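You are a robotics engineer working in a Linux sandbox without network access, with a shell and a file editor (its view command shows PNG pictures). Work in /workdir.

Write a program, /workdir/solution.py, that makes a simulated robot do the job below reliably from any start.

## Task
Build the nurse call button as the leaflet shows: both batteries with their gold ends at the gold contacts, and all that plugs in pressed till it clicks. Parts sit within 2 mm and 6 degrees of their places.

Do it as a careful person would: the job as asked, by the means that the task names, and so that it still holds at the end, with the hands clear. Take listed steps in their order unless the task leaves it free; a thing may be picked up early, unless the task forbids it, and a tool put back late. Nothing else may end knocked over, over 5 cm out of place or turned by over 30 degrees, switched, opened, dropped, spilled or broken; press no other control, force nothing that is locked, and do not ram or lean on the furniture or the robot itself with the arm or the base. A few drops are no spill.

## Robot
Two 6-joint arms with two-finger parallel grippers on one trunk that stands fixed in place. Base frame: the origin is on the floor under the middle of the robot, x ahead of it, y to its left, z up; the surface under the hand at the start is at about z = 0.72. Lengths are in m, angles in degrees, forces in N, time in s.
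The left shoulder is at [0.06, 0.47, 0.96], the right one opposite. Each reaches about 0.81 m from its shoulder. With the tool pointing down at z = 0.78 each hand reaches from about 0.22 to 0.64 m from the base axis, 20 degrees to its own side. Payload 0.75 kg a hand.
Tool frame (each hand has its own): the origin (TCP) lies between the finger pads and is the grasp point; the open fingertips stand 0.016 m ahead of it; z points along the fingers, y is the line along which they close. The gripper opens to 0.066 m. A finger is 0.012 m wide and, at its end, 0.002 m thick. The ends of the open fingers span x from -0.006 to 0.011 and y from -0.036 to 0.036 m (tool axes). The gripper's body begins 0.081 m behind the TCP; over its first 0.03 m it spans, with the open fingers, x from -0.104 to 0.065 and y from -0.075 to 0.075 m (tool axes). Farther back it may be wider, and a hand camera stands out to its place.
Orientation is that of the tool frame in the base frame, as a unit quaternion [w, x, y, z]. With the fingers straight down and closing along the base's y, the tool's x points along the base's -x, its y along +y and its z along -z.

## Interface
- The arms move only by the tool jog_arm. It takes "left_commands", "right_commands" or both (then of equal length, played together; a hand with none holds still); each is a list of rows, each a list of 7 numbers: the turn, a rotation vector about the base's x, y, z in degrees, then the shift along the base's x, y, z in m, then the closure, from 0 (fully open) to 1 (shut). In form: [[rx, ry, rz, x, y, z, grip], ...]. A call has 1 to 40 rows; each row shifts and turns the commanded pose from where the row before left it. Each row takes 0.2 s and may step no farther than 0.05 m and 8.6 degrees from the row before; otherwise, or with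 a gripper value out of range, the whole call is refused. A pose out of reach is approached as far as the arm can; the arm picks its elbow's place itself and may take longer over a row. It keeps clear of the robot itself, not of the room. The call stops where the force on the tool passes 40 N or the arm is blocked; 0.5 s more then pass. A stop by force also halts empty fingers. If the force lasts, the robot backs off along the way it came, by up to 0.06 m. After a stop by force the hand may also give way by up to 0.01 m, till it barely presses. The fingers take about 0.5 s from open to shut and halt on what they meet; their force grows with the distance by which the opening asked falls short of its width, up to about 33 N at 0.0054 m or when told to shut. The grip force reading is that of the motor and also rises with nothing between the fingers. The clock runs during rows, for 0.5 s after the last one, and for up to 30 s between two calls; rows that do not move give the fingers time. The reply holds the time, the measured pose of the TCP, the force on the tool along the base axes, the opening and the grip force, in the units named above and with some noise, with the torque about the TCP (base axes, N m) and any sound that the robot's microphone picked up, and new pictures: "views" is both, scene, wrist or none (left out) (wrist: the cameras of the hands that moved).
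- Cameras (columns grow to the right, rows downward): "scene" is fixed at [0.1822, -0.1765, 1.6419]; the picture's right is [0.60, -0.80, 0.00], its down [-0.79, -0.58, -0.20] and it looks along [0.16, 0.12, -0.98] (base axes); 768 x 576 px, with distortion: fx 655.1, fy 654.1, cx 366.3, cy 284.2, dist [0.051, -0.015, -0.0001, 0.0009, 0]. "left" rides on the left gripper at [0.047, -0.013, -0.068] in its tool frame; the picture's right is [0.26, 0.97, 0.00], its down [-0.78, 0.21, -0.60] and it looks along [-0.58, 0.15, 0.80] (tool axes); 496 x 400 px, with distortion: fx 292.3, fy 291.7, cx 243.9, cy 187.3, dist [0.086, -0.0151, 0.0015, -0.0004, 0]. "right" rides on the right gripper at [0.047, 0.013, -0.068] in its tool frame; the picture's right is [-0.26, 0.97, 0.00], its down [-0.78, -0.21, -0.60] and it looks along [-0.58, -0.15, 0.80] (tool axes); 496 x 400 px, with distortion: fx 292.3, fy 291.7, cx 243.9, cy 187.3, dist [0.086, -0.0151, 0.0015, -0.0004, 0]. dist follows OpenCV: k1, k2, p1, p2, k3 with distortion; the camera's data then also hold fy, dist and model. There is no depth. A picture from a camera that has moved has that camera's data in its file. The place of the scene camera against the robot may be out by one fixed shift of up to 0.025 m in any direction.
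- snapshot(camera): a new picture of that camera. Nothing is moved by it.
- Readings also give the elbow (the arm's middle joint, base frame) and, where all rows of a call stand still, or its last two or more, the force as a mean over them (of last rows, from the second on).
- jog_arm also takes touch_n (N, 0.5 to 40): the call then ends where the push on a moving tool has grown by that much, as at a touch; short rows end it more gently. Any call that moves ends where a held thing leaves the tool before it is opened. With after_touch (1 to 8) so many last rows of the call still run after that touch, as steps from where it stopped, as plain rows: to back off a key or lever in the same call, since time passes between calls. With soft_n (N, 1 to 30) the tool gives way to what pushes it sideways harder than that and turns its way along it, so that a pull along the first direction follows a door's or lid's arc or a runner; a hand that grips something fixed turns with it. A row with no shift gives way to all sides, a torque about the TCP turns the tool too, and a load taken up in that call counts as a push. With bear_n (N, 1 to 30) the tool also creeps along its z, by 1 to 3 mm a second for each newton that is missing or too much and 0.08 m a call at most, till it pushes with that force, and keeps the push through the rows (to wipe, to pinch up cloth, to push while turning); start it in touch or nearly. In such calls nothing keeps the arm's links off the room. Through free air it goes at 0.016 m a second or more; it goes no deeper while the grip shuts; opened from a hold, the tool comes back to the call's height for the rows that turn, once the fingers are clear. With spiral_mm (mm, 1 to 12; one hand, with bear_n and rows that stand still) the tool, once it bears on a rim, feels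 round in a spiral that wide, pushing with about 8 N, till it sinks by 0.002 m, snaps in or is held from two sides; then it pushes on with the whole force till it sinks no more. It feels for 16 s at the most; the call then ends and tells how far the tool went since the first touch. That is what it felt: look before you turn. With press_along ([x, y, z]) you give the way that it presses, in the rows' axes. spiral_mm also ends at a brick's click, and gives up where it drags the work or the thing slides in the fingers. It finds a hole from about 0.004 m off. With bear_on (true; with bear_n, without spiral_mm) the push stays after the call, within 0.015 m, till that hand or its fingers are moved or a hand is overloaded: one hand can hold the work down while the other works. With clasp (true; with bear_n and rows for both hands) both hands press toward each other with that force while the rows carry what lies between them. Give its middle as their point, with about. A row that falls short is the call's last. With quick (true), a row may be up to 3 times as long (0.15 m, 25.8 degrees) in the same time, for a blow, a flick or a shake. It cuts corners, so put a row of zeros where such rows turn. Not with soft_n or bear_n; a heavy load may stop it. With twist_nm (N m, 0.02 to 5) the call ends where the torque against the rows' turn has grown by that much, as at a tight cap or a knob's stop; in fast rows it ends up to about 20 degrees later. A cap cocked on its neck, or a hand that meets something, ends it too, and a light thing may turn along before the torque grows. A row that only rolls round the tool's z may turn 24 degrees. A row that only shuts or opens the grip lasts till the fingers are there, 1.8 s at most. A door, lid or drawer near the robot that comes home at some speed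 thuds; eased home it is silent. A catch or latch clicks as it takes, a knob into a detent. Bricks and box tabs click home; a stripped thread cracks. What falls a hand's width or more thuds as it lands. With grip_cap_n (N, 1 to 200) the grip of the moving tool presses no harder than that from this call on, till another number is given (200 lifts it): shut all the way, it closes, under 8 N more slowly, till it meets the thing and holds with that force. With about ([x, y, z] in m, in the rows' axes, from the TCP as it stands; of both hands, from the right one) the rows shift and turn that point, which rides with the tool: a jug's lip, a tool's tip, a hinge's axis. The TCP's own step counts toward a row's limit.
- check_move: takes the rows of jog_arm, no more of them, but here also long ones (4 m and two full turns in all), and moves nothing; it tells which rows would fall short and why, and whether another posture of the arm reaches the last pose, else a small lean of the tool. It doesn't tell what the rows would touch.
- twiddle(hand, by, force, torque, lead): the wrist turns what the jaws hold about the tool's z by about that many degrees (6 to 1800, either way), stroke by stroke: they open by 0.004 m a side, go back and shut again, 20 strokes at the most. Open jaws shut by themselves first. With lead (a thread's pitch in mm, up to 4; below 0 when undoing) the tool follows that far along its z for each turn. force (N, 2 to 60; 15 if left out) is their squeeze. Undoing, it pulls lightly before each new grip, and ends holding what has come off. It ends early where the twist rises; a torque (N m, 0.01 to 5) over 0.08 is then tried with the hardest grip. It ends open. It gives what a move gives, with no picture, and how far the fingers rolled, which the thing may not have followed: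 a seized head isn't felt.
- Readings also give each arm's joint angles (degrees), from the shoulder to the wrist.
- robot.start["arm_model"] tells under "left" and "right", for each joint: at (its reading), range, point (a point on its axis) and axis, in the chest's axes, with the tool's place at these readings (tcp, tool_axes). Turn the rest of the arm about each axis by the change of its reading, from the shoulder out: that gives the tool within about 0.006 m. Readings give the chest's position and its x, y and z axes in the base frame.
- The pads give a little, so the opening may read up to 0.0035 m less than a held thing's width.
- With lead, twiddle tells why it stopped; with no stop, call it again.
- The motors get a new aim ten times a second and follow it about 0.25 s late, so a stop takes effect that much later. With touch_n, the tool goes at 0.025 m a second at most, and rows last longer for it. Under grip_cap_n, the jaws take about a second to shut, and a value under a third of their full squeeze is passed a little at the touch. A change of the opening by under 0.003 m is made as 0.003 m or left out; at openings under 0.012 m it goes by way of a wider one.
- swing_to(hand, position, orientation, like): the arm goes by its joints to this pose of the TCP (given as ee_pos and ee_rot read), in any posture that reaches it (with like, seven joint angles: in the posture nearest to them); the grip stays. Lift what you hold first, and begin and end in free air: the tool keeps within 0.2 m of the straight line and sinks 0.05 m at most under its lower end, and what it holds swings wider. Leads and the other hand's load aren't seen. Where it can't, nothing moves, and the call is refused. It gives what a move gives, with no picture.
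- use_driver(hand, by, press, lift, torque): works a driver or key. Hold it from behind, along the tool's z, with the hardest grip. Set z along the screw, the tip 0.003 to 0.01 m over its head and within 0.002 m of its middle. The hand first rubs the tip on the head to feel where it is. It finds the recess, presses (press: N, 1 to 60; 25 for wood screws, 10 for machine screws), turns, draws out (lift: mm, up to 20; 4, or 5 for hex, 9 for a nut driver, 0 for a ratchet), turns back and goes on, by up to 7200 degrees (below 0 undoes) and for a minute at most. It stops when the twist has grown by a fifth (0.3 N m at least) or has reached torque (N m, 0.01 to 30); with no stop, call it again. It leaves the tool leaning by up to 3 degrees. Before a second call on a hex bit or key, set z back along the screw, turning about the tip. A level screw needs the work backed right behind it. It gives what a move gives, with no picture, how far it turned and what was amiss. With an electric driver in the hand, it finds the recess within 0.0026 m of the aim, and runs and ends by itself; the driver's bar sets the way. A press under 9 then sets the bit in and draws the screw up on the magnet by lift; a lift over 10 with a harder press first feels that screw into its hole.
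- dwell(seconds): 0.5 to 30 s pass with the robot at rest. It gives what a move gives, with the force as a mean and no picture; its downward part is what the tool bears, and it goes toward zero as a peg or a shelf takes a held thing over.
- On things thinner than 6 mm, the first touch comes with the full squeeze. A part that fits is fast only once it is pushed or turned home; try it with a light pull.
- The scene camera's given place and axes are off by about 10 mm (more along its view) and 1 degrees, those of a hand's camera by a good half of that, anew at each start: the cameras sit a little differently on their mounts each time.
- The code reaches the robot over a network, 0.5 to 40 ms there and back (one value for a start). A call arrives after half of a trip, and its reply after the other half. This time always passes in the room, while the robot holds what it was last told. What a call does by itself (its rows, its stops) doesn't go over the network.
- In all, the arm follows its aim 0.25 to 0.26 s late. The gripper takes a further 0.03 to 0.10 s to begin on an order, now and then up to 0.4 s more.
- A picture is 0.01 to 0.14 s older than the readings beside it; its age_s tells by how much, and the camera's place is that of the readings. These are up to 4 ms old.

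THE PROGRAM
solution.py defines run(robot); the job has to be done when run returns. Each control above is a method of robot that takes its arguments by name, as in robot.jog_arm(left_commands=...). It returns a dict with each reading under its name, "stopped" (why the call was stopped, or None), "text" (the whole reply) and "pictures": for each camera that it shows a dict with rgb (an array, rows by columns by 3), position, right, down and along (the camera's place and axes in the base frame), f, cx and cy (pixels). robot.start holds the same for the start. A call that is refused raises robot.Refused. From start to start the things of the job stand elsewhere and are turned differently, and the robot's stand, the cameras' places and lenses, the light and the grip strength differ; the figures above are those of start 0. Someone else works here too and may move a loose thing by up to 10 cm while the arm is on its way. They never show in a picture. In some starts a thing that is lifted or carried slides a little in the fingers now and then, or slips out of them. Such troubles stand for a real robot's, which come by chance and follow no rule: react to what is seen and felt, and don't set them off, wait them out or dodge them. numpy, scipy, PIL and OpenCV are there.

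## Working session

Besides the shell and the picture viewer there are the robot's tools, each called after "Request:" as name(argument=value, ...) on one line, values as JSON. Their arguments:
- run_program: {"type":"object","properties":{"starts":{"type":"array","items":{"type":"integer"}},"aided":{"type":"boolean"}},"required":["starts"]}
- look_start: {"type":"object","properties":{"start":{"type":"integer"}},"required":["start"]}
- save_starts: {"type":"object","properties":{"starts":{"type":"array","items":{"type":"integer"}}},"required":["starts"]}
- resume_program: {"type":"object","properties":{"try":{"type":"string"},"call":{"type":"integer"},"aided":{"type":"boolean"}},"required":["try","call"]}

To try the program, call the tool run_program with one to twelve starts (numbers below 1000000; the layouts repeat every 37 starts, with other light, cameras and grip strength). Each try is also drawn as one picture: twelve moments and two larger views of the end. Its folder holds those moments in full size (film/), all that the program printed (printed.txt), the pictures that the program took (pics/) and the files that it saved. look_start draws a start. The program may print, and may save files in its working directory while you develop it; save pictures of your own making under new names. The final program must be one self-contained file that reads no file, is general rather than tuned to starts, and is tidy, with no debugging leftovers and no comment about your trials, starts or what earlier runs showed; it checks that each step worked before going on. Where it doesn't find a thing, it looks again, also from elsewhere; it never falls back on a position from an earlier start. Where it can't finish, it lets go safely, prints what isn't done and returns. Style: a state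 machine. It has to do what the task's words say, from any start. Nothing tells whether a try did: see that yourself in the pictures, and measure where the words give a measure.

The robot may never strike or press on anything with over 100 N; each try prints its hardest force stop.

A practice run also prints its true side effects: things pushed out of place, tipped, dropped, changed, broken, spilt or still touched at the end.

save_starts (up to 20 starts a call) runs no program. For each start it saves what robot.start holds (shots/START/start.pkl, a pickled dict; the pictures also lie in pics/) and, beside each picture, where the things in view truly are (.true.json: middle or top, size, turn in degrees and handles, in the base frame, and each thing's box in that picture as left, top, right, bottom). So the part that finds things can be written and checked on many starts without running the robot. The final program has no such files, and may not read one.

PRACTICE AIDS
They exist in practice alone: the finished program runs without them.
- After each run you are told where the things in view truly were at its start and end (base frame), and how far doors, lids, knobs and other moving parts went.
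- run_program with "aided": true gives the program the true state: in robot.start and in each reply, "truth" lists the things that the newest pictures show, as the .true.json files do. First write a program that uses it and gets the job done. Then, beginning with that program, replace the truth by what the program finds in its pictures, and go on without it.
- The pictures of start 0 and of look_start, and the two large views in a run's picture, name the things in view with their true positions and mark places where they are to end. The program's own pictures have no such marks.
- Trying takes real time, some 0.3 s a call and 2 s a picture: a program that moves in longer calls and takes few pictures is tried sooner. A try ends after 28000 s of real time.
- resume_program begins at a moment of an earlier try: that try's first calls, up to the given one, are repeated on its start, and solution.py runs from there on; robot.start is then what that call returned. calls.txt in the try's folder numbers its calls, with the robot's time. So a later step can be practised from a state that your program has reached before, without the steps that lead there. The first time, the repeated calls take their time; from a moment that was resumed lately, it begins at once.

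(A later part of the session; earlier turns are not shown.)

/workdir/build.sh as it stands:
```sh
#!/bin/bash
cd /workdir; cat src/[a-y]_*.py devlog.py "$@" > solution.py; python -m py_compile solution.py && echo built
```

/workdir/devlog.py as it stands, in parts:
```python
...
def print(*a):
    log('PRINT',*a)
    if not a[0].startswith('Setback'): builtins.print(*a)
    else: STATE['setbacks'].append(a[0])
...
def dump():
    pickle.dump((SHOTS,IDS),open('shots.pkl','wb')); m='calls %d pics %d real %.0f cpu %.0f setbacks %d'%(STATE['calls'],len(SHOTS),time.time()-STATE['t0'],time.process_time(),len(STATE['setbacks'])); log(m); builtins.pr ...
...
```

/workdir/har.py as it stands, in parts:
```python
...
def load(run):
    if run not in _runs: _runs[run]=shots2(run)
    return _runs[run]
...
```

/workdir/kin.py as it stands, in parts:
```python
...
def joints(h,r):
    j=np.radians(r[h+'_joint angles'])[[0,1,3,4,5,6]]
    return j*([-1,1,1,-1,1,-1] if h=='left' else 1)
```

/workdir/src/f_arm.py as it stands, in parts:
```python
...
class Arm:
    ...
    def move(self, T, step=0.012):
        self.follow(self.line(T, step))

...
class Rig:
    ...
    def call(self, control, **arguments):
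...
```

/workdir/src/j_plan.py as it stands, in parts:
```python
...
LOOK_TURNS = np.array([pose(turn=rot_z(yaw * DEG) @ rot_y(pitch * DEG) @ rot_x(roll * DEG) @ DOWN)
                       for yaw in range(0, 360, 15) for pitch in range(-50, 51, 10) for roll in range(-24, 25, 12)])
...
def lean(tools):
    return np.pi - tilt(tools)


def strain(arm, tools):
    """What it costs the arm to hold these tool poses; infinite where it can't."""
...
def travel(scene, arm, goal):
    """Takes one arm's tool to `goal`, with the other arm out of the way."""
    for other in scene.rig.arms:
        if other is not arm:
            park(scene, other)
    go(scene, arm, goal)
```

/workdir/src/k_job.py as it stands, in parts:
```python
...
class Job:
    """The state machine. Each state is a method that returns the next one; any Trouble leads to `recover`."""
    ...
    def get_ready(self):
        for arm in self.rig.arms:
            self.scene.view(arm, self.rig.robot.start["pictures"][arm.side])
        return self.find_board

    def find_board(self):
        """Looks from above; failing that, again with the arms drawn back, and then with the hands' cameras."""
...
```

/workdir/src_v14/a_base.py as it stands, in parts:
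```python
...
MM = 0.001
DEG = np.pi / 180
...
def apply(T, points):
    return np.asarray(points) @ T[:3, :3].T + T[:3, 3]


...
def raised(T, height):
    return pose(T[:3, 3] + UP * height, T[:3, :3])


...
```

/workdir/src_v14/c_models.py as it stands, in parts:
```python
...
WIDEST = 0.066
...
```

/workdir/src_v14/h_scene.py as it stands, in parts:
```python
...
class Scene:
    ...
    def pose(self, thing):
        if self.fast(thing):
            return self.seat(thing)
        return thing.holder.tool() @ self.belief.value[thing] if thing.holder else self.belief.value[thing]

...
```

```bash
cd /workdir && cat src/i_*.py src/c_*.py devlog.py
```

```text
# ---------------------------------------------------------------- finding things

FIELD, CELL = np.array([[-360, -216], [360, 124]]) * MM, 2 * MM
FIELD_GRID = np.stack(np.meshgrid(*[np.arange(low, high, CELL) for low, high in FIELD.T], [0.0]), -1)[:, :, 0]
ALONG_LEAFLET = np.arange(-0.29, 0.29, CELL)
LIKELY, FOUND, CERTAIN = 0.5, 0.85, 1.5
SPINS_OF_RADIO = pose(RADIO[0].frame[:3, 3]) @ turns(4, rot_y) @ pose(-RADIO[0].frame[:3, 3])


def find_work_board(view):
    """The work board's frame from a picture of the whole table, as the place where a rectangle of its size is
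    most purple against its surroundings; None if its edges are not there."""
    height, cell = TABLE_HEIGHT + MAT_THICKNESS * MM, 5 * MM
    purple = np.clip(tints(view.rgb)[..., 1:].sum(2), -0.2, 0.6)
    grid = np.stack([*np.meshgrid(*[np.arange(-0.7, 0.7, cell)] * 2), np.zeros((280, 280))], -1)
    inner = np.rint(2 * MAT[0].half[:2] / cell).astype(int)
    best, middle = -np.inf, None
    for yaw in np.arange(-180, 0, 2.5) * DEG:
        frame = pose((0.4, 0, height), rot_z(yaw))
        flat = view.sample(view.project(apply(frame, grid)), purple)
        score = 2 * cv2.boxFilter(flat, -1, tuple(inner), normalize=False) - cv2.boxFilter(flat, -1, tuple(inner + 16), normalize=False)
        score -= np.median(flat) * (2 * inner.prod() - (inner + 16).prod())
        if score.max() > best:
            best, middle = score.max(), frame @ pose(grid.reshape(-1, 3)[score.argmax()])
    frame = middle @ pose(-MAT[0].frame[:3, 3] * (1, 1, 0))
    result = fit(view, MAT, [], frame, np.linalg.inv(spread(15, (1, 1, 3))), (14, 8, 5, 3))
    level = pose((*result.frame[:2, 3], height), rot_z(np.arctan2(result.frame[1, 0], result.frame[0, 0])))
    return level if result.support > 0.4 else None


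def leaflet_votes(scene, view):
    """How much the picture speaks for paper rather than table at each place along the leaflet's foot."""
    sheet = scene.pose(scene.mat) @ pose(LEAFLET_PLACE) @ LEAFLET[0].frame
    points = apply(sheet, np.stack(np.meshgrid(ALONG_LEAFLET, 0, np.arange(-0.14, -0.09, 0.005)), -1)[0])
    seen = view.sees(points.reshape(-1, 3), []).reshape(points.shape[:2])
    return ((view.sample(view.project(points), view.unlike[PAINT["table"]]) - 0.5) * seen).mean(1)


def place_leaflet(scene, votes):
    shifts = np.arange(-0.06, 0.06, CELL)
    fits = (np.abs(ALONG_LEAFLET - shifts[:, None]) < LEAFLET[0].half[0]) @ votes - np.abs(shifts)
    scene.leaflet.place = pose(LEAFLET_PLACE + (shifts[fits.argmax()], 0, 0))


class Ground:
    """How high the known things stand above the work board's top, over the field where parts may lie."""

    def __init__(self, scene, *without):
        self.frame = scene.pose(scene.mat)
        eye = apply(self.frame, 100 * UP)
        ways = apply(self.frame, FIELD_GRID).reshape(-1, 3) - eye
        depth = cast(scene.bodies(scene.leaflet, *without)[:-1], eye, unit(ways))[0]
        self.height = np.maximum(norm(ways) - depth, -MAT_THICKNESS * MM).reshape(FIELD_GRID.shape[:2])

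    def under(self, points):
        cells = np.rint((apply(inv(self.frame), points)[:, :2] - FIELD[0]) / CELL).astype(int)
        column, row = np.clip(cells, 0, np.array(self.height.shape[::-1]) - 1).T
        return self.height[row, column] + self.frame[2, 3]

    def rest(self, part, centre, turn):
        """How high the middle of a part that is so turned comes to lie, and whether the ground is level there."""
        offsets = (part.points - part.centre) @ turn.T
        inner, outer = self.under(centre + offsets * 0.6), self.under(centre + offsets + 4 * MM * unit(offsets))
        return (inner - offsets[:, 2]).max(), np.ptp(outer) < 2 * MM


def attitudes(part):
    """The different ways in which a part may lie: its turns, how unusual they are, and whether it lies on a face."""
    ways = {0: 0, 12: 0.3}
    if part.topples:
        ways = {0: 0, 90: 0.15, 28: 0.25, 62: 0.3} | ({} if part.shiny else {180: 0.15, 118: 0.3, 152: 0.3})
    alike = SPINS_OF_RADIO @ part.alike[:, None] if part.shiny else part.alike
    known = np.zeros((0, 9))
    for angle, oddness in ways.items():
        fresh = []
        for R in (spin @ rot(angle * DEG) for rot in (rot_x, rot_y) for spin in turns(24)[:, :3, :3]):
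            if not len(known) or (known @ R.ravel()).max() < 1 + 2 * np.cos(8 * DEG):
                fresh.append(R)
                known = np.vstack([known, (R @ alike[..., :3, :3]).reshape(-1, 9)])
        yield fresh, oddness, angle % 90 == 0


class Patch:
    """The piece of a picture round a spot: how much each pixel speaks for each paint, and the ray through the
    middle of those that speak for the part."""

    def __init__(self, scene, view, part, spot):
        view.camera = scene.pose(scene.mat) @ view.local
        self.view, self.part, self.eye = view, part, view.camera[:3, 3]
        self.others = scene.bodies(part) + [(view.fingers, view.camera @ inv(scene.belief.value[view.arm.mount]))]
        far, self.aim = norm(spot - self.eye), unit(spot - self.eye)
        steps = np.linspace(-1, 1, 44) * (1.3 * part.radius + 12 * MM) / far
        side = unit(np.cross(self.aim, view.camera[:3, 1]))
        self.rays = unit(self.aim + steps[:, None, None] * side + steps[:, None] * np.cross(self.aim, side)).reshape(-1, 3)
        pixels = view.project(self.eye + self.rays)
        depth, behind, _ = cast(self.others, self.eye, self.rays)
        self.free = view.shows(pixels, 0) & (depth > far - part.radius - 10 * MM)
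        self.gain = np.maximum(view.evidence(pixels, behind), -0.3 if part.shiny else -1) * self.free
        likely = np.maximum(self.gain[part.paints].max(0) - 0.15, 0)
        for margin in (10, 8, 6, 4, 3, 3):
            weight = likely * (norm(self.rays - self.aim) < (part.radius + margin * MM) / far)
            self.aim = unit(weight @ self.rays + 1e-6 * self.aim)
        self.mass, self.ring = weight.sum(), 2 * np.pi * part.radius * view.focal[0] / far / 3

    def compare(self, T):
        """How well the part at T fills the pixels that speak for it, and the ray that its middle should be on."""
        paint = cast([(self.part.solids, T)], self.eye, self.rays)[1]
        covered = np.flatnonzero((paint >= 0) & self.free)
        own = covered[np.isin(paint[covered], self.part.paints)]
        middle = unit(apply(T, self.part.centre) - self.eye)
        if len(own) < 8:
            return 0, middle
        fill = 2 * self.gain[paint[covered], covered].sum() / (len(covered) + self.mass + 10)
        return fill, unit(middle + self.aim - unit(self.rays[own].sum(0)))


def crossing(eyes, rays, height, weight):
    """The point nearest to these lines of sight, drawn toward the given height."""
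    across = np.eye(3) - rays[:, :, None] * rays[:, None]
    return np.linalg.solve(across.sum(0) + weight * np.outer(UP, UP), np.einsum("nij,nj->i", across, eyes) + weight * height * UP)


class Guess:
    """One way in which a part may lie at a spot, and how well that explains the pictures."""

    def __init__(self, patches, ground, spot, turn, oddness, flat):
        self.patches, self.oddness, self.flat, part = patches, oddness, flat, patches[0].part
        eyes, rays = np.array([(patch.eye, patch.aim) for patch in patches]).swapaxes(0, 1)
        for _ in range(3):
            height, level = ground.rest(part, spot, turn)
            self.sure = level and flat
            spot = crossing(eyes, rays, height, 9 if self.sure else 0.05)
            self.pose = pose(spot - turn @ part.centre, turn)
            fills, rays = map(np.array, zip(*[patch.compare(self.pose) for patch in patches]))
        self.merit = fills.mean()

    def noise(self, shift, yaw):
        lean = (0.7 if self.sure else 3) if self.flat else 10
        return spread((shift, shift, 0.5 if self.sure else 3), (lean, lean, yaw))

    def refine(self):
        """Fits the outline to one picture after the other, and rates the guess by edges and colours together."""
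        part = self.patches[0].part
        prior, scores, self.poses = np.linalg.inv(self.noise(3 + part.radius / MM / 8, 10)), [], []
        for patch in self.patches:
            result = fit(patch.view, part.solids, patch.others, self.pose, prior, (8, 5, 3, 3))
            self.pose, prior = result.frame, np.linalg.inv(np.linalg.inv(prior + result.information) + spread(0.9, 0.4))
            scores.append(result.agreement / max(patch.ring, 10) + patch.compare(self.pose)[0])
            self.poses.append(self.pose)
        self.merit = np.mean(scores) - self.oddness / len(scores)
        return self

    def face_socket(self):
        """The radio's four long faces have the same outline: turns it so that its foot is the face that shows a
        dark socket, or else the lowest one that no picture shows to be blank."""
        signs = [[socket_sign(patch.view, T @ spin) for patch, T in zip(self.patches, self.poses)] for spin in SPINS_OF_RADIO]
        self.pose = self.pose @ SPINS_OF_RADIO[np.argmax(np.sum(signs, 1) + 0.2 * (self.pose @ SPINS_OF_RADIO)[:, 2, 2])]
        self.signs = signs


def socket_sign(view, T):
    """From -1 to 1, how much a picture speaks for a socket in the foot of a radio at T: by a dark dip both along
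    and across that face."""
    facing = -unit(view.camera[:3, 3] - T[:3, 3]) @ T[:3, 2]
    x, y = np.meshgrid(np.arange(-4.5, 4.6, 0.5), np.arange(-8.5, 8.6, 0.5))
    pixels = view.project(apply(T, np.stack([x, y, 0 * x], -1) * MM))
    if facing < 0.3 or not view.shows(pixels).all():
        return 0
    level = np.log(view.sample(pixels).mean(2) + 8)
    dips = [min(line[:4].max(), line[-4:].max()) - line[3:-3].min() for line in (level[8:-8].mean(0), level[:, 6:-6].mean(1))]
    return np.clip(min(dips) / 0.15 - 1, -1, 1) * min(facing / 0.6, 1)


def identify(scene, part, views, spot):
    """The best guess at how the part lies near the spot, or None if its colours are not there."""
    patches = [patch for patch in (Patch(scene, view, part, spot) for view in views) if patch.mass > 8]
    if not patches:
        return None
    ground, chosen = Ground(scene, part, *[other for other in scene.loose() if other.topples]), []
    for choices, *kind in attitudes(part):
        guesses = sorted((Guess(patches, ground, spot, turn, *kind) for turn in choices), key=lambda guess: -guess.merit)
        chosen += [guess.refine() for guess in guesses[:len(patches) + 1]]
    best = max((guess.refine() for guess in sorted(chosen, key=lambda guess: guess.merit)[-4:]), key=lambda guess: guess.merit)
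    if part.shiny:
        best.face_socket()
    best.chosen = chosen
    return best


def locate(scene, part, views, spot, least):
    """Looks for the part near the spot, and takes it to lie there if the pictures bear that out."""
    guess = identify(scene, part, views, spot)
    if guess is None or guess.merit < least:
        return False
    scene.put(part, guess.pose, guess.noise(2, 4))
    part.flat, part.sure = guess.flat, guess.sure and guess.merit > FOUND
    return True


def sightings(scene, view, part, unexplained):
    """The spots where the picture shows the part's colours although nothing known has them there."""
    grid = apply(scene.pose(scene.mat), FIELD_GRID + UP * part.centre[2])
    pixels = view.project(grid)
    flat = view.sample((pixels - 0.5) / 2, unexplained[part.paints].max(0).clip(0, 1)) * view.shows(pixels, 0)
    score = cv2.GaussianBlur(flat * ((grid - view.camera[:3, 3]) @ view.camera[:3, 2] > 0), (0, 0), part.radius / CELL / 2)
    spots = []
    while score.max() > 0.12 and len(spots) < 3:
        spot = grid.reshape(-1, 3)[score.argmax()]
        score[norm(grid - spot) < 2 * part.radius + 5 * MM] = 0
        if all(norm(spot - wrong) > 0.012 for wrong in part.ruled_out):
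            spots.append(spot)
    return spots


def review(scene, view, settled=None, sought=None):
    """Brings the loose parts up to date with a picture: those that should show in it, and those that do so anew.
    The `settled` part is left as it is; for the `sought` one a faint likeness will do."""
    view.hide([(view.fingers, view.arm.tool()), (LEAFLET, scene.pose(scene.leaflet))])
    parts = sorted((part for part in scene.loose() if part is not settled), key=lambda part: (part.shiny, -part.radius))
    for part in [part for part in parts if part.known]:
        centre = scene.centre(part)
        if view.sees(centre + 0.6 * part.radius * np.c_[CUBE[::2, :2], np.zeros(4)], scene.bodies(part)).all():
            part.known = locate(scene, part, [view], centre, LIKELY)
            if part.known:
                parts.remove(part)
    unexplained = None
    for part in sorted(parts, key=lambda part: part.known):
        if unexplained is None:
            pixels, _, behind = view.render(scene.bodies())
            unexplained = view.evidence(pixels, behind)
        least = CERTAIN if part.known else LIKELY if part is sought else FOUND
        if any(locate(scene, part, [view], spot, least) for spot in sightings(scene, view, part, unexplained)):
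            unexplained = None


# ---------------------------------------------------------------- the things of the job
# The work board's frame lies on its top under the middle of the nest: x runs toward the battery end, y toward the
# leaflet, z up. Each part's frame lies under the middle of its foot. Sizes are in mm.

PLATE, BOARD_TOP, COVER_TOP = 5.0, 2.0, 27.0
TABLE_HEIGHT, MAT_THICKNESS = 0.72, 9.0
MAT = [box("purple", 0, -50, (-MAT_THICKNESS, 0), 580, 270),
       box("table", 0, 540, (-40, -MAT_THICKNESS), 2000, 1500, MUTE), box("grey", 0, 0, (-740, -729), 5000, 5000, MUTE),
       box("purple", 0, 0, (0, 3), 182, 70, MUTE),
       box("purple", -185, 35, (0, 8), 70, 26, MUTE),
       *[box("purple", 165, y, (0, 4), 10, 3, MUTE) for y in (-43, -27, 27, 43)]]
LEAFLET = [Solid(BOX, "white", (0, 0, 124), (420, 3, 326), turn=rot_x(-36 * DEG))]
LEAFLET_PLACE = np.array([0, 187, 0]) * MM
# The room that the hands keep out of: the leaflet with a margin, its stand, and the wall behind.
KEEP_OUT = [Solid(BOX, "white", (0, 0, 124) + rot_x(-36 * DEG) @ (0, 88, 0), (480, 200, 350), turn=rot_x(-36 * DEG)),
            box("white", 0, 280, (-10, 800), 3000, 400)]


def back_solids():
    solids = [box("white", 0, 0, (PLATE - 0.6, PLATE - 0.3), 170, 58)]
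    for y in (-12, 12):
        solids += [disc("white", x, y, (PLATE, 10), 8, MUTE) for x in (-73, 15)]
        solids.append(box("white", -29, y, (PLATE, 10), 8, 8, MUTE))
    solids += [disc("white", x, 12, (PLATE, 16), 3.6, MUTE) for x in (-73, 15)]
    solids += [box("white", x, y, (PLATE, 11), 8, 3, MUTE) for x in (-78, 78) for y in (-24, 24)]
    for y in (-12.5, 12.5):
        solids.append(box("black", 53, y, (PLATE, 9.3), 39.7, 9.7))
        solids += [box("white", x, y, (9.3, 9.4), length, width) for x, length, width in
                   ((46.5, 6, 1.6), (59, 6, 1.6), (59, 1.6, 6))]
        solids += [box("black", x, y + side * 8.95, (PLATE, 16.3), 5.6, 2.8) for x in (38, 68) for side in (-1, 1)]
        solids.append(box("gold", 80.2, y, (PLATE, 20.1), 2.4, 10))
        solids.append(box("grey", 25.8, y, (PLATE, 20.1), 2.4, 10, MUTE))
    return solids


def board_solids():
    top = BOARD_TOP
    post, ink = (top, top + 6), (top, top + 0.01)
    return [box("green", 0, 0, (0, top), 100, 36),
            *[disc("hole", x, 12, (top, top + 0.05), 4.6) for x in (-44, 44)],
            disc("gold", -35, 0, post, 5, MUTE), disc("white", -35, 0, ink, 15, DRAWN),
            disc("gold", -11, 0, post, 7, MUTE), disc("white", -11, 0, ink, 18, DRAWN),
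            box("gold", 17, 0, post, 6, 6, MUTE), box("white", 17, 0, ink, 16, 16, DRAWN),
            box("gold", 40.5, -5, post, 4, 12, MUTE), box("white", 40.5, -5, ink, 14, 24, DRAWN)]


def rod(colour, x, diameter):
    return Solid(CYLINDER, colour, ((x[0] + x[1]) / 2, 0, 0), (diameter, diameter, x[1] - x[0]), turn=rot_y(90 * DEG))


BACK, BOARD = back_solids(), board_solids()
LAMP = [disc("white", 0, 0, (0, 10), 13), dome("cream", 10.2, 4, 8.3), disc("hole", 0, 0, (-0.05, 0), 6.5)]
BUZZER = [disc("glossy", 0, 0, (0, 12), 16), disc("grey", 0, 0, (12, 12.05), 2.8)]
SWITCH = [box("blue", 0, 0, (0, 11), 14, 14), disc("black", 0, 0, (11, 13.7), 6.3)]
RADIO = [box("grey", 0, 0, (0, 12), 12, 20, SHINY)]
BATTERY = [rod("blue", (-25, 10.1), 13.8), rod("gold", (10.1, 25), 13.8)]
COVER = [box("white", 0, 0, (0, COVER_TOP - 0.7), 170, 57.7),
         disc("hole", -12, 0, (COVER_TOP - 2.4, COVER_TOP), 24.5, HOLLOW),
         disc("hole", -64.4, 0, (COVER_TOP - 2.4, COVER_TOP), 12.1, HOLLOW)]
LENS = [disc("red", 0, 0, (0, 5.4), 12), disc("red", 0, 0, (5.4, 13.9), 18), dome("red", 13.9, 3.1, 17.9)]
KEY = [disc("orange", 0, 0, (0, 6.8), 22.6), disc("orange", 0, 0, (6.8, 15.3), 36), dome("orange", 15.3, 1.7, 35.9)]


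# ---------------------------------------------------------------- the hand, in its tool frame

WIDEST = 0.066
FINGERTIP = np.array([3.5, 0, 16]) * MM
FINGER_SECTIONS = np.array([  # z; x from, to; y from, to beyond half the opening
    (16, -1.5, 8.45, -0.08, 1.57), (-14, -12.2, 14.5, 2.9, 14.8), (-56, -28, 33, 6.5, 30)])
HAND_BODY = [box("black", -4, 0, (-108, -75), 52, 150, MUTE), box("black", -78, 0, (-135, -86), 50, 50, MUTE),
             box("black", 52, 0, (-92, -64), 28, 52, MUTE), box("black", 0, 0, (-250, -115), 75, 85, MUTE)]
HAND_BOUNDS = [box("black", 2.5, 0, (0, 16), 17, 72), box("black", -19.5, 0, (-111, -81), 169, 150)]

# The robot's own platform, in the base frame: the hands must keep ahead of it or above it.
PLATFORM_FRONT, PLATFORM_TOP = 0.178, 0.872
PLATFORM = [box("grey", -30, 0, (780, 855), 400, 1200, MUTE)]


def finger_solids(opening):
    solids = []
    for side in (-1, 1):
        for k, style in enumerate((PLAIN, MUTE)):
            corners = [(section[1 + i], side * (opening / MM / 2 + section[3 + j]), section[0])
                       for i in (0, 1) for j in (0, 1) for section in FINGER_SECTIONS[k:k + 2]]
            solids.append(wedge("black", np.array(corners), style))
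    return solids


# ======== development only
import pickle,time,traceback,copy
np.set_printoptions(precision=1,suppress=True,linewidth=200)
LOG=open('log.txt','w'); SHOTS=[]; IDS=[]; STATE={'calls':0,'clock':0,'truth':{},'t0':time.time(),'setbacks':[]}
NAMES={'circuit board':'circuit board','round buzzer':'buzzer','signal lamp':'lamp','radio module':'radio','push switch':'switch','battery cell':'battery','call unit cover':'cover','lamp lens':'lens','round call key':'key','call unit back':'back','call button leaflet':'leaflet'}
def log(*a): builtins.print("%4.0f"%STATE["clock"],*a,file=LOG,flush=True)
import builtins
def print(*a):
    log('PRINT',*a)
    if not a[0].startswith('Setback'): builtins.print(*a)
    else: STATE['setbacks'].append(a[0])
def g6(A,B):
    g=gap(A,B); return f'{g[:3]/MM} {g[3:]/DEG}'
_call=Rig.call
def call(self,control,**k):
    r=_call(self,control,**k); STATE['calls']+=1; STATE['clock']=r.get('clock',STATE['clock']); STATE['reply']=r
    if r.get('stopped') or r.get('heard') or 'out of reach' in r.get('text',''): log('   #%d'%STATE['calls'],r.get('stopped'),r.get('heard'),[l[:200] for l in r['text'].split('\n') if 'out of reach' in l])
    T=r.get('truth') or []
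    for n in {t['name'] for t in T}: STATE['truth'][NAMES.get(n,n)]=[{k:v for k,v in t.items() if k!='box'} for t in T if t['name']==n]
    return r
Rig.call=call
def vs_truth(sc,part,T=None):
    tr=STATE['truth']; T=sc.pose(part) if T is None else T; c=apply(inv(sc.pose(sc.back)),apply(T,part.centre)); M=inv(sc.pose(sc.back))@T
    s='U%s tilt %.0f yaw %.0f'%(c/MM,tilt(M)/DEG,np.arctan2(M[1,0],M[0,0])/DEG)
    if part.name in tr and 'back' in tr:
        b=tr['back'][0]; U=pose((*b['centre'][:2],.729),rot_z(b['yaw']*DEG)); t=min(tr[part.name],key=lambda t:norm(apply(inv(U),t['centre'])-c))
        s+=' | err %s tilt %s yaw %.0f'%((c-apply(inv(U),t['centre']))/MM,t['tilt'],(t['yaw']-b['yaw']+180)%360-180)
    return s
def snap(sc): return dict(poses={i:sc.pose(t) for i,t in enumerate(sc.things) if t.known},seated=[i for i,t in enumerate(sc.things) if t.seated])
_view=Scene.view
def view(self,arm,picture=None):
    v=_view(self,arm,picture); v.n=len(SHOTS); SHOTS.append(dict(call=STATE['calls'] if picture is None else 0,side=arm.side,gap=arm.gap,joints=arm.joints,camera=v.camera,tool=arm.tool(),fits=[],purple=arm.purple,truth=dict(STATE['truth']),**snap(self))); return v
Scene.view=view
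_cal=Scene.calibrate
def cal(self,view):
    g=_cal(self,view); log('   fingers',view.arm.side,g); return g
Scene.calibrate=cal
_track=Scene.track
def track(self,view,thing,*a,**k):
    T=self.pose(thing); f=_track(self,view,thing,*a,**k); s=SHOTS[view.n]
    s.update(camera=view.camera,tool=view.arm.tool(),**snap(self)); s['fits'].append((self.things.index(thing),f.good,f.support))
    if f.expected: log('   v%d %s'%(view.n,thing.name),'ok' if f.good else 'BAD','%d/%d s%.1f'%(f.found,f.expected,f.surprise),g6(f.frame,T))
    return f
Scene.track=track
_identify=identify
def identify(scene,part,views,spot):
    t=time.process_time(); g=_identify(scene,part,views,spot)
    IDS.append(dict(part=scene.things.index(part),views=[(v.n,v.local) for v in views],spot=spot,truth=dict(STATE['truth']),merit=g and g.merit,pose=g and g.pose,**snap(scene)))
    log('    id%d'%(len(IDS)-1),part.name,[v.n for v in views],'none' if g is None else 'merit %.2f odd %.2f sure %d %s'%(g.merit,g.oddness,g.sure,vs_truth(scene,part,g.pose)),'%.1fs'%(time.process_time()-t)); return g
_settle=Arm.settle
def settle(self,T,*a,**k):
    e0=apply(T,FINGERTIP)-apply(self.tool(),FINGERTIP); c=STATE['calls']; m=_settle(self,T,*a,**k); log('   settle',e0/MM,'->',m/MM,gap(T,self.tool())[3:]/DEG,STATE['calls']-c); return m
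Arm.settle=settle
_press=Arm.press
def press(self,T,forces,done):
    it=iter(forces)
    def d(h):
        log('     push',next(it,None),g6(self.tool()@pose(FINGERTIP),T@pose(FINGERTIP)),'F',np.array(STATE['reply'][self.side+'_force']),'gap %.1f'%(self.gap/MM)); return h and done(h)
    h=_press(self,T,forces,d); d([]); return h
Arm.press=press
_carry=Carry.__init__
def carry(self,scene,part,targets,*a):
    t=time.process_time(); _carry(self,scene,part,targets,*a); g=self.grip
    log('   carry',len(targets),'cost %.1f'%self.cost,self.arm and (self.arm.side,'w%.0f'%(g.width/MM),'z in part',g.tool[:3,2],'lean at pick %.0f'%(lean(scene.pose(part)@self.spin@g.tool)/DEG)),'%.1fs'%(time.process_time()-t))
Carry.__init__=carry
def wrap(name):
    f=getattr(Job,name)
    def g(self):
        p=self.part; log('==' if name in('next_part','finish') else '-',name,p and p.name,self.arm.side,'#%d'%STATE['calls'],'cpu %.0f'%time.process_time(),vs_truth(self.scene,p) if p and p.known and name in('decide','deliver') else '',np.array(self.offset())/(MM,MM,DEG,DEG) if name=='decide' else '',g6(self.scene.belief.value[p]@self.grip.tool@pose(FINGERTIP),pose(FINGERTIP)) if p and p.holder else ''); return f(self)
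    setattr(Job,name,g)
for n in 'get_ready find_board survey next_part search examine decide plan pick deliver set_down approach straighten inspect insert press check recover finish'.split(): wrap(n)
def dump():
    pickle.dump((SHOTS,IDS),open('shots.pkl','wb')); m='calls %d pics %d real %.0f cpu %.0f setbacks %d'%(STATE['calls'],len(SHOTS),time.time()-STATE['t0'],time.process_time(),len(STATE['setbacks'])); log(m); builtins.print(m)
def run(robot):
    try: Job(robot).run()
    except Exception: log(traceback.format_exc()); builtins.print('CRASH',traceback.format_exc()[-300:])
    dump()
```

```bash
cd /workdir && cat probe3.py har.py sm.py tl.py ed.py; cat t15.py | head -30
```

```text
def run(robot):
    job=Job(robot); job.get_ready(); job.find_board(); sc=job.scene; REC=[]; rng=np.random.default_rng(1)
    _send=Arm.send; tag=[None]
    def send(self,commands,openings=None):
        _send(self,commands,openings)
        REC.append(dict(tag=tag[0],side=self.side,cmd=arm_joints(self.shoulder,self.command),q=self.joints.copy(),raw=np.array(STATE['reply'][self.side+'_joint angles'])))
    Arm.send=send
    arm=job.rig.arms[1]; U=sc.pose(sc.mat)
    tools=LOOK_TURNS.copy(); tools[:,:3,3]=apply(U,(-0.03,0,0.09))
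    T=tools[np.argmin(strain(arm,tools)+(lean(tools)/(17*DEG))**2)]
    tag[0]=('go',0); arm.opening=0.02; travel(sc,arm,raised(T,0.02)); arm.move(T); c=arm_joints(arm.shoulder,arm.command); e=np.eye(6)[5]*DEG
    for amp in (0.8,2.5):
        for j in range(3):
            tag[0]=('ramp',j,amp); base=c.copy(); base[:3]=(arm.joints+sag(arm.joints))[:3]; arm.send([base]*2); f=friction(base)[j]/DEG
            for d in list(np.arange(f-.2,f+.61,.08))+list(np.arange(.8-f,-f-.1,-.08)):
                q=base.copy(); q[j]+=d*DEG; arm.send([q+amp*e,q-amp*e,q+amp*e,q-amp*e,q])
    pickle.dump(REC,open('rec.pkl','wb'))
from dev import *
from cal4 import shots2
class R: pass
_jobs={}
_runs={}
def load(run):
    if run not in _runs: _runs[run]=shots2(run)
    return _runs[run]
def scene_for(run,rec):
    """A Scene as it was at a record (IDS or SHOTS entry)."""
    r=R(); r.start=pickle.load(open('shots/0/start.pkl','rb')); job=Job(r); sc=job.scene
    P=rec['poses']; sc.begin(P[0]); sc.leaflet.place=inv(P[0])@P[1]
    for i,T in P.items():
        if i>=2: sc.put(sc.things[i],T,spread(1,1))
    for i in rec['seated']: sc.things[i].seated=True
    return job,sc
def view_for(run,job,n,local=None):
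    S,I=load(run); s=S[n]; sc=job.scene; v=View(picture(s['file'])); v.n=n
    arm=v.arm=job.rig.arms[s['side']=='right']; sc.belief.value[arm.mount]=inv(s['tool'])@s['camera']
    v.local=inv(s['poses'][0])@s['camera'] if local is None else local
    v.camera=sc.pose(sc.mat)@v.local; v.fingers=finger_solids(s['gap']); tool=v.camera@inv(sc.belief.value[arm.mount])
    v.hide([(v.fingers,tool)]); v.read_colours(sc.bodies(),s['purple']); v.hide([(v.fingers,tool),(LEAFLET,sc.pose(sc.leaflet))]); v.tool=tool
    return v
def true_place(rec,sc,name):
    b=rec['truth']['back'][0]; U=pose((*b['centre'][:2],.729),rot_z(b['yaw']*DEG))
    return [(apply(sc.pose(sc.back)@inv(U),t['centre']),t['tilt'],t['yaw']-b['yaw']) for t in rec['truth'].get(name,[])]
def crop(v,c,r,size=150,draw_=None):
    px=v.project(c); w=max(int(r*v.focal[0]/norm(c-v.camera[:3,3])),8); s=size/(2*w)
    M=np.array([[s,0,size/2-s*px[0]],[0,s,size/2-s*px[1]]]); im=cv2.warpAffine(v.rgb[...,::-1],M,(size,size),flags=cv2.INTER_CUBIC)
    im=(255*(im/np.percentile(v.rgb,99.5)).clip(0,1)**.7).astype(np.uint8).copy()
    if draw_:
        e=Edges(v,[draw_[0]],draw_[1],3)
        if len(e.points):
            o,g=e.search(v,2)
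            for p,ok in zip(e.pixels,(abs(o)<1.2)&(g>.15)): q=M@np.r_[p,1]; cv2.circle(im,(int(q[0]*16),int(q[1]*16)),12,(0,255,0) if ok else (0,0,255),-1,cv2.LINE_AA,4)
    return im
def label(im,*t):
    for k,x in enumerate(t): cv2.putText(im,x,(2,11+12*k),0,.38,(0,255,255),1,cv2.LINE_AA)
    return im
def sheet(ims,cols,f='v/a.png'):
    ims=list(ims); ims+= [0*ims[0]]*(-len(ims)%cols)
    if os.path.exists(f): os.remove(f)
    cv2.imwrite(f,np.vstack([np.hstack(ims[i:i+cols]) for i in range(0,len(ims),cols)]))
RUNS=sorted(r for r in os.listdir('runs') if r>='012')
import sys,re
# compact summary of a run
for run in sys.argv[1:]:
    print('=====',run); L=open(f'runs/{run}/log.txt').read().split('\n'); line=''; push=[]
    for l in L:
        m=re.match(r'\s*(\d+) (-|==) (\w+) (circuit board|\w+) (\w+) #(\d+)',l)
        if push and 'push' not in l and '#' not in l[:12]: line+=' ['+' '.join(push)+']'; push=[]
        if m:
            st=m[3]
            if st=='next_part':
                if line: print(line)
                line=''
            elif not line: line=f'{m[1]}s #{m[6]} {m[4]}: {st[:4]}'
            elif st in('pick','press'): line+=f' {st}({m[5][0]})'
            elif st not in('decide','plan','deliver','approach','recover'): line+=' '+st[:4]
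        elif 'push' in l and re.match(r'\s*\d+\s+push',l):
            v=re.findall(r'-?\d+\.\d*',l); push.append('%.1f'%float(v[2]))
        elif 'snap' in l[:30]: push.append('*')
        elif 'stopped' in l[:25] or 'out of reach' in l: push.append('STOP:'+l[8:70].strip())
        elif 'PRINT' in l: line+=' <<'+l.split('PRINT')[1].replace('Setback: ','').strip().replace('the ','')[:44]+'>>'
        elif 'Error' in l or 'calls ' in l: line+=' '+l
    print(line)
import pickle,sys,numpy as np
run=sys.argv[1]; S,I=pickle.load(open(f'runs/{run}/shots.pkl','rb'))
for name in sys.argv[2:]:
    last=None; print(name,end=': ')
    for n,s in enumerate(S):
        t=s['truth'].get(name); b=s['truth'].get('back')
        if not t or not b: continue
        b=b[0]; a=np.radians(b['yaw']); R=np.array([[np.cos(a),np.sin(a),0],[-np.sin(a),np.cos(a),0],[0,0,1]])
        v=[(*(R@(np.array(x['centre'])-(*b['centre'][:2],.729))*1000).round().astype(int).tolist(),'t%d'%x['tilt'],'y%d'%((x['yaw']-b['yaw']+180)%360-180)) for x in t]
        if v!=last: print(f"v{n}#{s['call']}",*[' '.join(map(str,x)) for x in v],end=' | ')
        last=v
    print()
def sub(f,a,b,n=1):
    f='/workdir/'+(f if '/' in f or f.endswith('devlog.py') else 'src/'+f); s=open(f).read(); assert s.count(a)>=1,(f,a); assert n is None or s.count(a)==n,(f,a,s.count(a)); open(f,'w').write(s.replace(a,b))
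from har import *
from plot import panel
ims=[]
for r,s in enumerate(sys.argv[1:]):
    R=pickle.load(open(f'runs/{s}/rec.pkl','rb')); A=[];B=[]
    for j in range(3):
        X=[x for x in R if x['tag']==('ramp',j)]
        if X:
            c=np.array([x['cmd']-sag(x['q']) for x in X])[:,j]/DEG; q=np.array([x['q'] for x in X])[:,j]/DEG
            A.append(panel([(c-c[0],q-c[0],(255,0,0))],f'{s} j{j} f={friction(X[0]["q"])[j]/DEG:.2f}'))
        k=0; S=[]
        for tag in sorted({x['tag'] for x in R if x['tag'][0]=='settle'}):
            i0=[i for i,x in enumerate(R) if x['tag']==tag]; g=R[i0[0]]['goal']; X=R[i0[0]-1:i0[-1]+1]; n=np.arange(len(X))+k; k+=len(X)+1
            S+=[(n,np.array([(x['cmd']-sag(x['q'])-g)[j]/DEG for x in X]),(150,150,255)),(n,np.array([(x['q']-g)[j]/DEG for x in X]),(255,0,0))]
        B.append(panel(S))
    ims+=A+B
sheet(ims,3)
```

```bash
cd /workdir && cat > probe4.py <<'EOF'
def run(robot):
    job=Job(robot); job.get_ready(); job.find_board(); sc=job.scene; REC=[]
    arm=job.rig.arms[1]; U=sc.pose(sc.mat)
    tools=LOOK_TURNS.copy(); tools[:,:3,3]=apply(U,(-0.03,0,0.09))
    T=tools[np.argmin(strain(arm,tools)+(lean(tools)/(17*DEG))**2)]
    arm.opening=0.02; travel(sc,arm,raised(T,0.02)); arm.move(T); cl=1-arm.opening/WIDEST
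    def rec(tag):
        r=STATE['reply']; REC.append(dict(tag=tag,T=arm.reading.copy(),q=arm.joints.copy(),raw=np.array(r['right_joint angles']),F=r['right_force'],text=r['text']))
    def jog(tag,steps,**k):
        job.rig.call('jog_arm',views='none',right_commands=[[0,0,0,*(np.array(s,float)*MM).tolist(),cl] for s in steps],**k); rec(tag)
    Z=(0,0,0); rec('start')
    for i in range(8): jog('zero',[Z]*2)
    for i in range(5): job.rig.call('dwell',seconds=0.5); rec('dwell')
    for i in range(8): jog('updown',[(0,0,10)]*3+[(0,0,-10)]*3+[Z])
    for i in range(8): jog('updown slow',[(0,0,10)]*3+[(0,0,-10)]*2+[(0,0,-2)]*4+[(0,0,-.5)]*4+[Z])
    for i in range(8):
        jog('up',[(0,0,10)]*3); jog('down',[(0,0,-10)]*2+[(0,0,-2)]*5)
    for i in range(8): jog('updown touch',[(0,0,10)]*3+[(0,0,-10)]*3+[Z],touch_n=30)
    for i in range(16): jog('creep',[(0,0,-.4)])
    for i in range(16): jog('creep x',[(.4,0,0)])
    for i in range(16): jog('creep y',[(0,.4,0)])
    pickle.dump(REC,open('rec.pkl','wb'))
EOF
./build.sh probe4.py
```

```text
built
```

Request:
run_program(starts=[1,20], aided=true)

```text
start 1: the program ran to its end; ended at 156 s after 109 calls; force stops 0; side effects: none; picture: runs/019_start1/film.png
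truly, at the start (base frame, m): circuit board middle [0.545, 0.05, 0.741], turned -90.0 degrees; signal lamp middle [0.454, 0.066, 0.736], turned -160.0 degrees; round buzzer middle [0.449, -0.115, 0.735], turned -100.0 degrees; push switch middle [0.418, 0.032, 0.736], turned 164.0 degrees; radio module middle [0.318, -0.11, 0.731], turned 90.0 degrees; battery cell middle [0.491, -0.331, 0.736], turned 62.0 degrees; battery cell middle [0.341, -0.381, 0.736], turned -133.0 degrees; call unit cover middle [0.39, -0.135, 0.742], turned -90.0 degrees; round call key middle [0.418, -0.295, 0.737], turned 139.0 degrees; lamp lens middle [0.332, -0.181, 0.737], turned 65.0 degrees; purple work board middle [0.46, -0.135, 0.728], turned -90.0 degrees; call unit back middle [0.51, -0.135, 0.739], turned -90.0 degrees
truly, at the end (base frame, m): circuit board middle [0.545, 0.05, 0.741], turned -90.0 degrees; signal lamp middle [0.454, 0.066, 0.736], turned -160.0 degrees; round buzzer middle [0.449, -0.115, 0.735], turned -100.0 degrees; push switch middle [0.418, 0.032, 0.736], turned 164.0 degrees; radio module middle [0.318, -0.11, 0.731], turned 90.0 degrees; battery cell middle [0.491, -0.331, 0.736], turned 62.0 degrees; battery cell middle [0.341, -0.381, 0.736], turned -133.0 degrees; call unit cover middle [0.39, -0.135, 0.742], turned -90.0 degrees; round call key middle [0.418, -0.295, 0.737], turned 139.0 degrees; lamp lens middle [0.332, -0.181, 0.737], turned 65.0 degrees; call unit back middle [0.51, -0.135, 0.739], turned -90.0 degrees; purple work board middle [0.46, -0.135, 0.728], turned -90.0 degrees; call button leaflet middle [0.695, -0.135, 0.853], turned -90.0 degrees

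start 20: the program ran to its end; ended at 154 s after 109 calls; force stops 0; side effects: none; picture: runs/019_start20/film.png
truly, at the start (base frame, m): circuit board middle [0.495, 0.05, 0.741], turned -90.0 degrees; signal lamp middle [0.267, 0.135, 0.727], turned -176.0 degrees; round buzzer middle [0.382, -0.005, 0.735], turned 141.0 degrees; push switch middle [0.362, 0.051, 0.736], turned 95.0 degrees; radio module middle [0.361, 0.124, 0.735], turned -10.0 degrees; battery cell middle [0.468, -0.279, 0.736], turned -75.0 degrees; battery cell middle [0.442, -0.356, 0.736], turned 180.0 degrees; call unit cover middle [0.34, -0.135, 0.742], turned -90.0 degrees; round call key middle [0.264, 0.011, 0.733], turned 137.0 degrees; lamp lens middle [0.283, -0.357, 0.737], turned 149.0 degrees; call unit back middle [0.46, -0.135, 0.739], turned -90.0 degrees; purple work board middle [0.41, -0.135, 0.728], turned -90.0 degrees; call button leaflet middle [0.652, -0.129, 0.853], turned -90.0 degrees
truly, at the end (base frame, m): circuit board middle [0.495, 0.05, 0.741], turned -90.0 degrees; signal lamp middle [0.267, 0.135, 0.727], turned -176.0 degrees; round buzzer middle [0.382, -0.005, 0.735], turned 141.0 degrees; push switch middle [0.362, 0.051, 0.736], turned 95.0 degrees; radio module middle [0.361, 0.124, 0.735], turned -10.0 degrees; battery cell middle [0.468, -0.279, 0.736], turned -75.0 degrees; call unit cover middle [0.34, -0.135, 0.742], turned -90.0 degrees; round call key middle [0.264, 0.011, 0.733], turned 137.0 degrees; lamp lens middle [0.283, -0.357, 0.737], turned 149.0 degrees; call unit back middle [0.46, -0.135, 0.739], turned -90.0 degrees; purple work board middle [0.41, -0.135, 0.728], turned -90.0 degrees; call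 button leaflet middle [0.652, -0.129, 0.853], turned -90.0 degrees
```

```bash
cd /workdir && cat > t17.py <<'EOF'
import pickle,sys,numpy as np
np.set_printoptions(precision=2,suppress=True,linewidth=200)
for s in sys.argv[1:]:
    R=pickle.load(open(f'runs/{s}/rec.pkl','rb')); p0=R[0]['T'][:3,3]; print(s,np.degrees(R[0]['q']))
    tags=[]
    for r in R:
        if r['tag'] not in tags: tags.append(r['tag'])
    for t in tags[1:]:
        P=np.array([r['T'][:3,3]-p0 for r in R if r['tag']==t])*1000; Q=np.array([r['raw'] for r in R if r['tag']==t])
        if t.startswith('creep'):
            print(t); print(P.T.round(1))
        else: print(t,'mean',P.mean(0),'sd',P[1:].std(0),'raw sd',Q[1:].std(0))
EOF
python t17.py 019_start1 019_start20
```

```text
019_start1 [37.46 56.47 45.45  1.5  68.22 -7.97]
zero mean [-0.27 -0.16 -0.86] sd [0.2  0.08 0.4 ] raw sd [0.   0.03 0.   0.05 0.   0.   0.03]
dwell mean [-0.98 -0.26 -2.02] sd [0.11 0.   0.16] raw sd [0. 0. 0. 0. 0. 0. 0.]
updown mean [-0.44  0.95  1.49] sd [0.84 0.51 2.06] raw sd [0.05 0.15 0.   0.46 0.   0.32 0.  ]
updown slow mean [-0.82  1.6   0.05] sd [0.74 0.7  1.85] raw sd [0.   0.03 0.   0.33 0.   0.19 0.  ]
up mean [-5.66 -1.44  9.3 ] sd [0.69 0.49 1.41] raw sd [0.05 0.1  0.   0.42 0.   0.26 0.  ]
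down mean [-0.81  2.26  1.35] sd [0.58 0.55 1.21] raw sd [0.05 0.03 0.   0.25 0.03 0.17 0.  ]
updown touch mean [-0.72  2.72  0.87] sd [0.65 0.43 1.26] raw sd [0.   0.06 0.   0.28 0.03 0.14 0.  ]
creep
[[-0.6 -1.4 -1.5 -1.5 -1.8 -1.8 -1.9 -2.4 -2.2 -2.1 -2.3 -2.3 -2.2 -1.5 -1.6 -1.8]
 [ 2.8  2.4  2.3  2.2  2.1  2.1  2.1  1.7  1.8  1.7  1.7  1.8  1.8  1.9  1.9  1.7]
 [ 0.7 -1.3 -1.7 -2.  -3.3 -3.4 -3.6 -4.  -4.  -4.4 -6.6 -6.6 -6.8 -6.8 -6.9 -8.5]]
creep x
[[ -1.9  -2.9  -2.6  -2.5  -2.4  -2.4  -2.2  -2.1  -1.7  -1.8  -1.4  -1.   -0.5   0.3   0.6   0.7]
 [  1.6   0.9   1.1   1.1   1.1   1.1   1.4   1.5   1.7   1.6   1.9   2.2   2.5   2.8   3.    3. ]
 [ -8.6  -9.5  -9.5  -9.5  -9.5  -9.4  -9.5  -9.4  -9.5  -9.6  -8.6  -8.6  -8.4  -9.  -10.  -10. ]]
creep y
[[  0.8   0.8   1.2   1.3   1.3   2.    2.4   2.6   2.4   3.3   3.4   3.4   3.5   3.7   4.1   4.3]
 [  3.1   3.    3.2   3.3   3.3   3.7   4.    4.4   4.3   4.9   5.    5.1   5.2   5.4   5.7   6. ]
 [ -9.9 -10.5 -10.9 -10.9 -10.9 -10.  -10.2 -10.5 -10.4 -10.1 -10.2 -10.2 -10.2 -10.3 -10.2 -10.2]]
019_start20 [40.84 50.81 55.57 -0.11 73.66 -4.05]
zero mean [-0.7  -0.02 -0.85] sd [0.31 0.07 0.36] raw sd [0.   0.03 0.   0.05 0.   0.05 0.  ]
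dwell mean [-1.42 -0.08 -2.24] sd [0.15 0.04 0.19] raw sd [0.   0.04 0.   0.04 0.   0.   0.  ]
updown mean [-1.24  0.9   0.51] sd [0.49 0.34 0.84] raw sd [0.   0.05 0.   0.17 0.   0.12 0.03]
updown slow mean [-2.15  1.41 -0.04] sd [0.21 0.18 0.52] raw sd [0.   0.09 0.   0.13 0.   0.1  0.  ]
up mean [-7.24 -2.    9.61] sd [0.52 0.37 0.43] raw sd [0.   0.17 0.   0.28 0.   0.18 0.05]
down mean [-2.22  2.16  0.8 ] sd [0.28 0.19 0.21] raw sd [0.   0.07 0.   0.14 0.   0.07 0.05]
updown touch mean [-2.53  2.33  0.7 ] sd [0.74 0.67 1.28] raw sd [0.   0.1  0.   0.4  0.   0.22 0.  ]
creep
[[-3.4 -3.4 -3.7 -3.7 -3.7 -4.2 -4.  -4.  -3.8 -3.8 -3.8 -3.2 -3.3 -3.4 -3.4 -3.4]
 [ 1.8  1.7  1.5  1.5  1.5  1.3  1.5  1.5  1.6  1.6  1.6  2.1  2.   1.9  1.8  1.8]
 [-1.  -1.1 -2.3 -2.4 -2.5 -4.9 -5.  -5.1 -5.1 -5.2 -5.3 -5.7 -5.9 -7.  -7.2 -7.3]]
creep x
[[ -3.5  -3.8  -3.7  -3.7  -3.7  -4.1  -3.7  -3.6  -3.2  -2.7  -2.2  -2.1  -1.6  -1.5  -1.4  -1.2]
 [  1.8   1.4   1.4   1.4   1.4   1.1   1.4   1.5   1.8   2.2   2.5   2.5   2.7   2.7   2.7   2.7]
 [ -7.4  -8.9  -9.   -9.   -9.1  -9.5 -10.   -9.9  -9.6 -10.  -10.2 -10.2  -9.7  -9.7  -9.7  -9.7]]
creep y
[[ -1.   -0.9  -0.8  -0.7   0.2   0.2   0.6   0.7   1.    1.1   1.4   1.5   1.6   1.6   1.7   2.3]
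 [  3.1   3.1   3.1   3.1   3.5   3.5   3.8   3.8   4.1   4.2   4.4   4.5   4.6   4.7   4.8   5.4]
 [-10.  -10.  -10.  -10.  -10.5 -10.5 -10.2 -10.2 -11.  -11.  -10.8 -10.8 -10.3 -10.3 -10.3 -10.2]]
```

```bash
cd /workdir && cat > t17.py <<'EOF'
import pickle,sys,numpy as np
np.set_printoptions(precision=2,suppress=True,linewidth=200)
for s in sys.argv[1:]:
    R=pickle.load(open(f'runs/{s}/rec.pkl','rb')); q0=R[0]['q']; print(s,np.degrees(R[0]['q']))
    for t in ('zero','updown','updown slow','up','down','updown touch','creep'):
        Q=np.degrees(np.array([r['q']-q0 for r in R if r['tag']==t])); print(t,'q1',Q[:,1],'\n     q2',Q[:,2],'\n     q4',Q[:,4])
print(R[20]['text'])
EOF
python t17.py 019_start1
```

```text
019_start1 [37.46 56.47 45.45  1.5  68.22 -7.97]
zero q1 [-0.01  0.11  0.09  0.06  0.2   0.23  0.1   0.08] 
     q2 [ 0.07 -0.15 -0.09  0.01 -0.24 -0.25  0.05  0.11] 
     q4 [-0.06  0.15  0.11  0.04  0.29  0.27 -0.01 -0.05]
updown q1 [ 0.16  0.22  0.14  0.06 -0.14 -0.26 -0.11 -0.09] 
     q2 [ 0.19 -1.08 -0.41 -0.53 -0.32  0.13 -0.77  0.5 ] 
     q4 [-0.09  0.72  0.41  0.48  0.33 -0.01  0.75 -0.15]
updown slow q1 [0.34 0.2  0.13 0.17 0.27 0.2  0.28 0.25] 
     q2 [-0.66 -0.88  0.26  0.   -0.46 -0.83 -0.54 -0.67] 
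     q4 [ 0.44  0.55 -0.05  0.17  0.31  0.63  0.38  0.42]
up q1 [ 0.1   0.3   0.24  0.16 -0.12  0.01  0.01  0.19] 
     q2 [-2.23 -2.4  -2.2  -2.57 -1.47 -2.42 -2.16 -2.6 ] 
     q4 [4.28 4.36 4.42 4.53 4.05 4.56 4.27 4.53]
down q1 [0.19 0.21 0.21 0.16 0.19 0.11 0.11 0.24] 
     q2 [-0.88 -0.55 -0.55 -0.1  -0.59 -0.63 -0.65 -0.93] 
     q4 [0.69 0.46 0.57 0.16 0.52 0.28 0.4  0.55]
updown touch q1 [0.32 0.27 0.18 0.07 0.25 0.21 0.33 0.25] 
     q2 [-0.92 -0.64 -0.7  -0.27 -0.13 -0.75 -0.91 -0.64] 
     q4 [0.46 0.34 0.39 0.07 0.21 0.4  0.45 0.26]
creep q1 [0.37 0.34 0.31 0.32 0.56 0.56 0.42 0.37 0.44 0.48 0.7  0.72 0.76 0.84 0.83 0.85] 
     q2 [-0.86 -0.42 -0.3  -0.24 -0.49 -0.48 -0.15  0.01 -0.13 -0.12 -0.14 -0.18 -0.22 -0.37 -0.31 -0.05] 
     q4 [ 0.49  0.2   0.1   0.04  0.27  0.26 -0.05 -0.04  0.03 -0.02 -0.11 -0.09 -0.09 -0.13 -0.17 -0.46]
clock: 43.7
left_ee_pos: [0.2568, 0.4709, 0.9514]
left_ee_rot: [0.006, 0.002, 1.0, 0.001]
left_force: [2.2, -1.0, -0.5]
left_wrist_torque: [-0.05, 0.03, 0.09]
left_finger_gap: 0.066
left_gripper_force: 0.0
left_joint angles: [-0.2, -27.8, 0.0, 137.7, -0.1, 69.5, -0.4]
left_elbow: [-0.0267, 0.47, 1.253]
right_ee_pos: [0.542, -0.0932, 0.8225]
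right_ee_rot: [0.081, -0.383, 0.92, 0.035]
right_force: [2.1, 1.8, 2.9]
right_wrist_torque: [-0.1, 0.1, -0.05]
right_finger_gap: 0.0198
right_gripper_force: 0.0
right_joint angles: [37.6, 56.4, 0.0, 44.7, 1.5, 69.0, -8.1]
right_elbow: [0.2839, -0.2981, 1.077]
right joints allow a turn about the tool's z of: [180.0, -160.0]
chest position: [-0.0001, -0.0001, 0.9599]
chest axes: [[1.0, 0.0, 0.0], [0.0, 1.0, 0.0], [0.0, 0.0, 1.0]]
```

```bash
cd /workdir && cat > probe4.py <<'EOF'
def run(robot):
    job=Job(robot); job.get_ready(); job.find_board(); sc=job.scene; REC=[]
    arm=job.rig.arms[1]; U=sc.pose(sc.mat)
    tools=LOOK_TURNS.copy(); tools[:,:3,3]=apply(U,(-0.03,0,0.09))
    T=tools[np.argmin(strain(arm,tools)+(lean(tools)/(17*DEG))**2)]
    arm.opening=0.02; travel(sc,arm,raised(T,0.02)); arm.move(T); cl=1-arm.opening/WIDEST
    def rec(tag):
        r=STATE['reply']; REC.append(dict(tag=tag,T=arm.reading.copy(),q=arm.joints.copy(),raw=np.array(r['right_joint angles']),F=r['right_force'],text=r['text'],clock=r['clock']))
    def jog(tag,steps,**k):
        job.rig.call('jog_arm',views='none',right_commands=[[0,0,0,*(np.array(s,float)*MM).tolist(),cl] for s in steps],**k); rec(tag)
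    C=arm.command.copy()
    def swing(tag,d):
        x,y,z,w=Rotation.from_matrix(C[:3,:3]).as_quat()
        job.rig.call('swing_to',hand='right',position=(C[:3,3]+np.array(d)*MM).tolist(),orientation=[float(w),float(x),float(y),float(z)],like=REC[0]['raw'].tolist()); rec(tag)
    Z=(0,0,0); rec('start')
    for i in range(10): jog('tiny',[(0,0,.01*(-1)**i)])
    for i in range(8): jog('up0',[(0,0,10)]*3); jog('down0',[(0,0,-10)]*3+[Z]*4); jog('zero',[Z]*2)
    for i in range(8): swing('up',(0,0,30)); swing('down',Z)
    for i in range(14): swing('creep',(0,0,-.4*i))
    for i in range(6): jog('up1',[(0,0,10)]*3); jog('soft',[(0,0,-10)]*3+[Z]*2,soft_n=25)
    for i in range(6): jog('up1',[(0,0,10)]*3); jog('quick',[(0,0,-10)]*3+[Z]*2,quick=True)
    pickle.dump(REC,open('rec.pkl','wb'))
EOF
cat > t17.py <<'EOF'
import pickle,sys,numpy as np
np.set_printoptions(precision=2,suppress=True,linewidth=200)
for s in sys.argv[1:]:
    R=pickle.load(open(f'runs/{s}/rec.pkl','rb')); q0=R[0]['raw']; print(s,np.degrees(R[0]['q'])); tags=[]
    for r in R:
        if r['tag'] not in tags: tags.append(r['tag'])
    for t in tags[1:]:
        Q=np.array([r['raw']-q0 for r in R if r['tag']==t]); dt=np.mean([R[i]['clock']-R[i-1]['clock'] for i,r in enumerate(R) if r['tag']==t])
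        print(t,'dt %.1f'%dt,'q2',Q[:,3],'z',np.array([(r['T']-R[0]['T'])[2,3]*1000 for r in R if r['tag']==t]).round(1))
EOF
./build.sh probe4.py
```

```text
built
```

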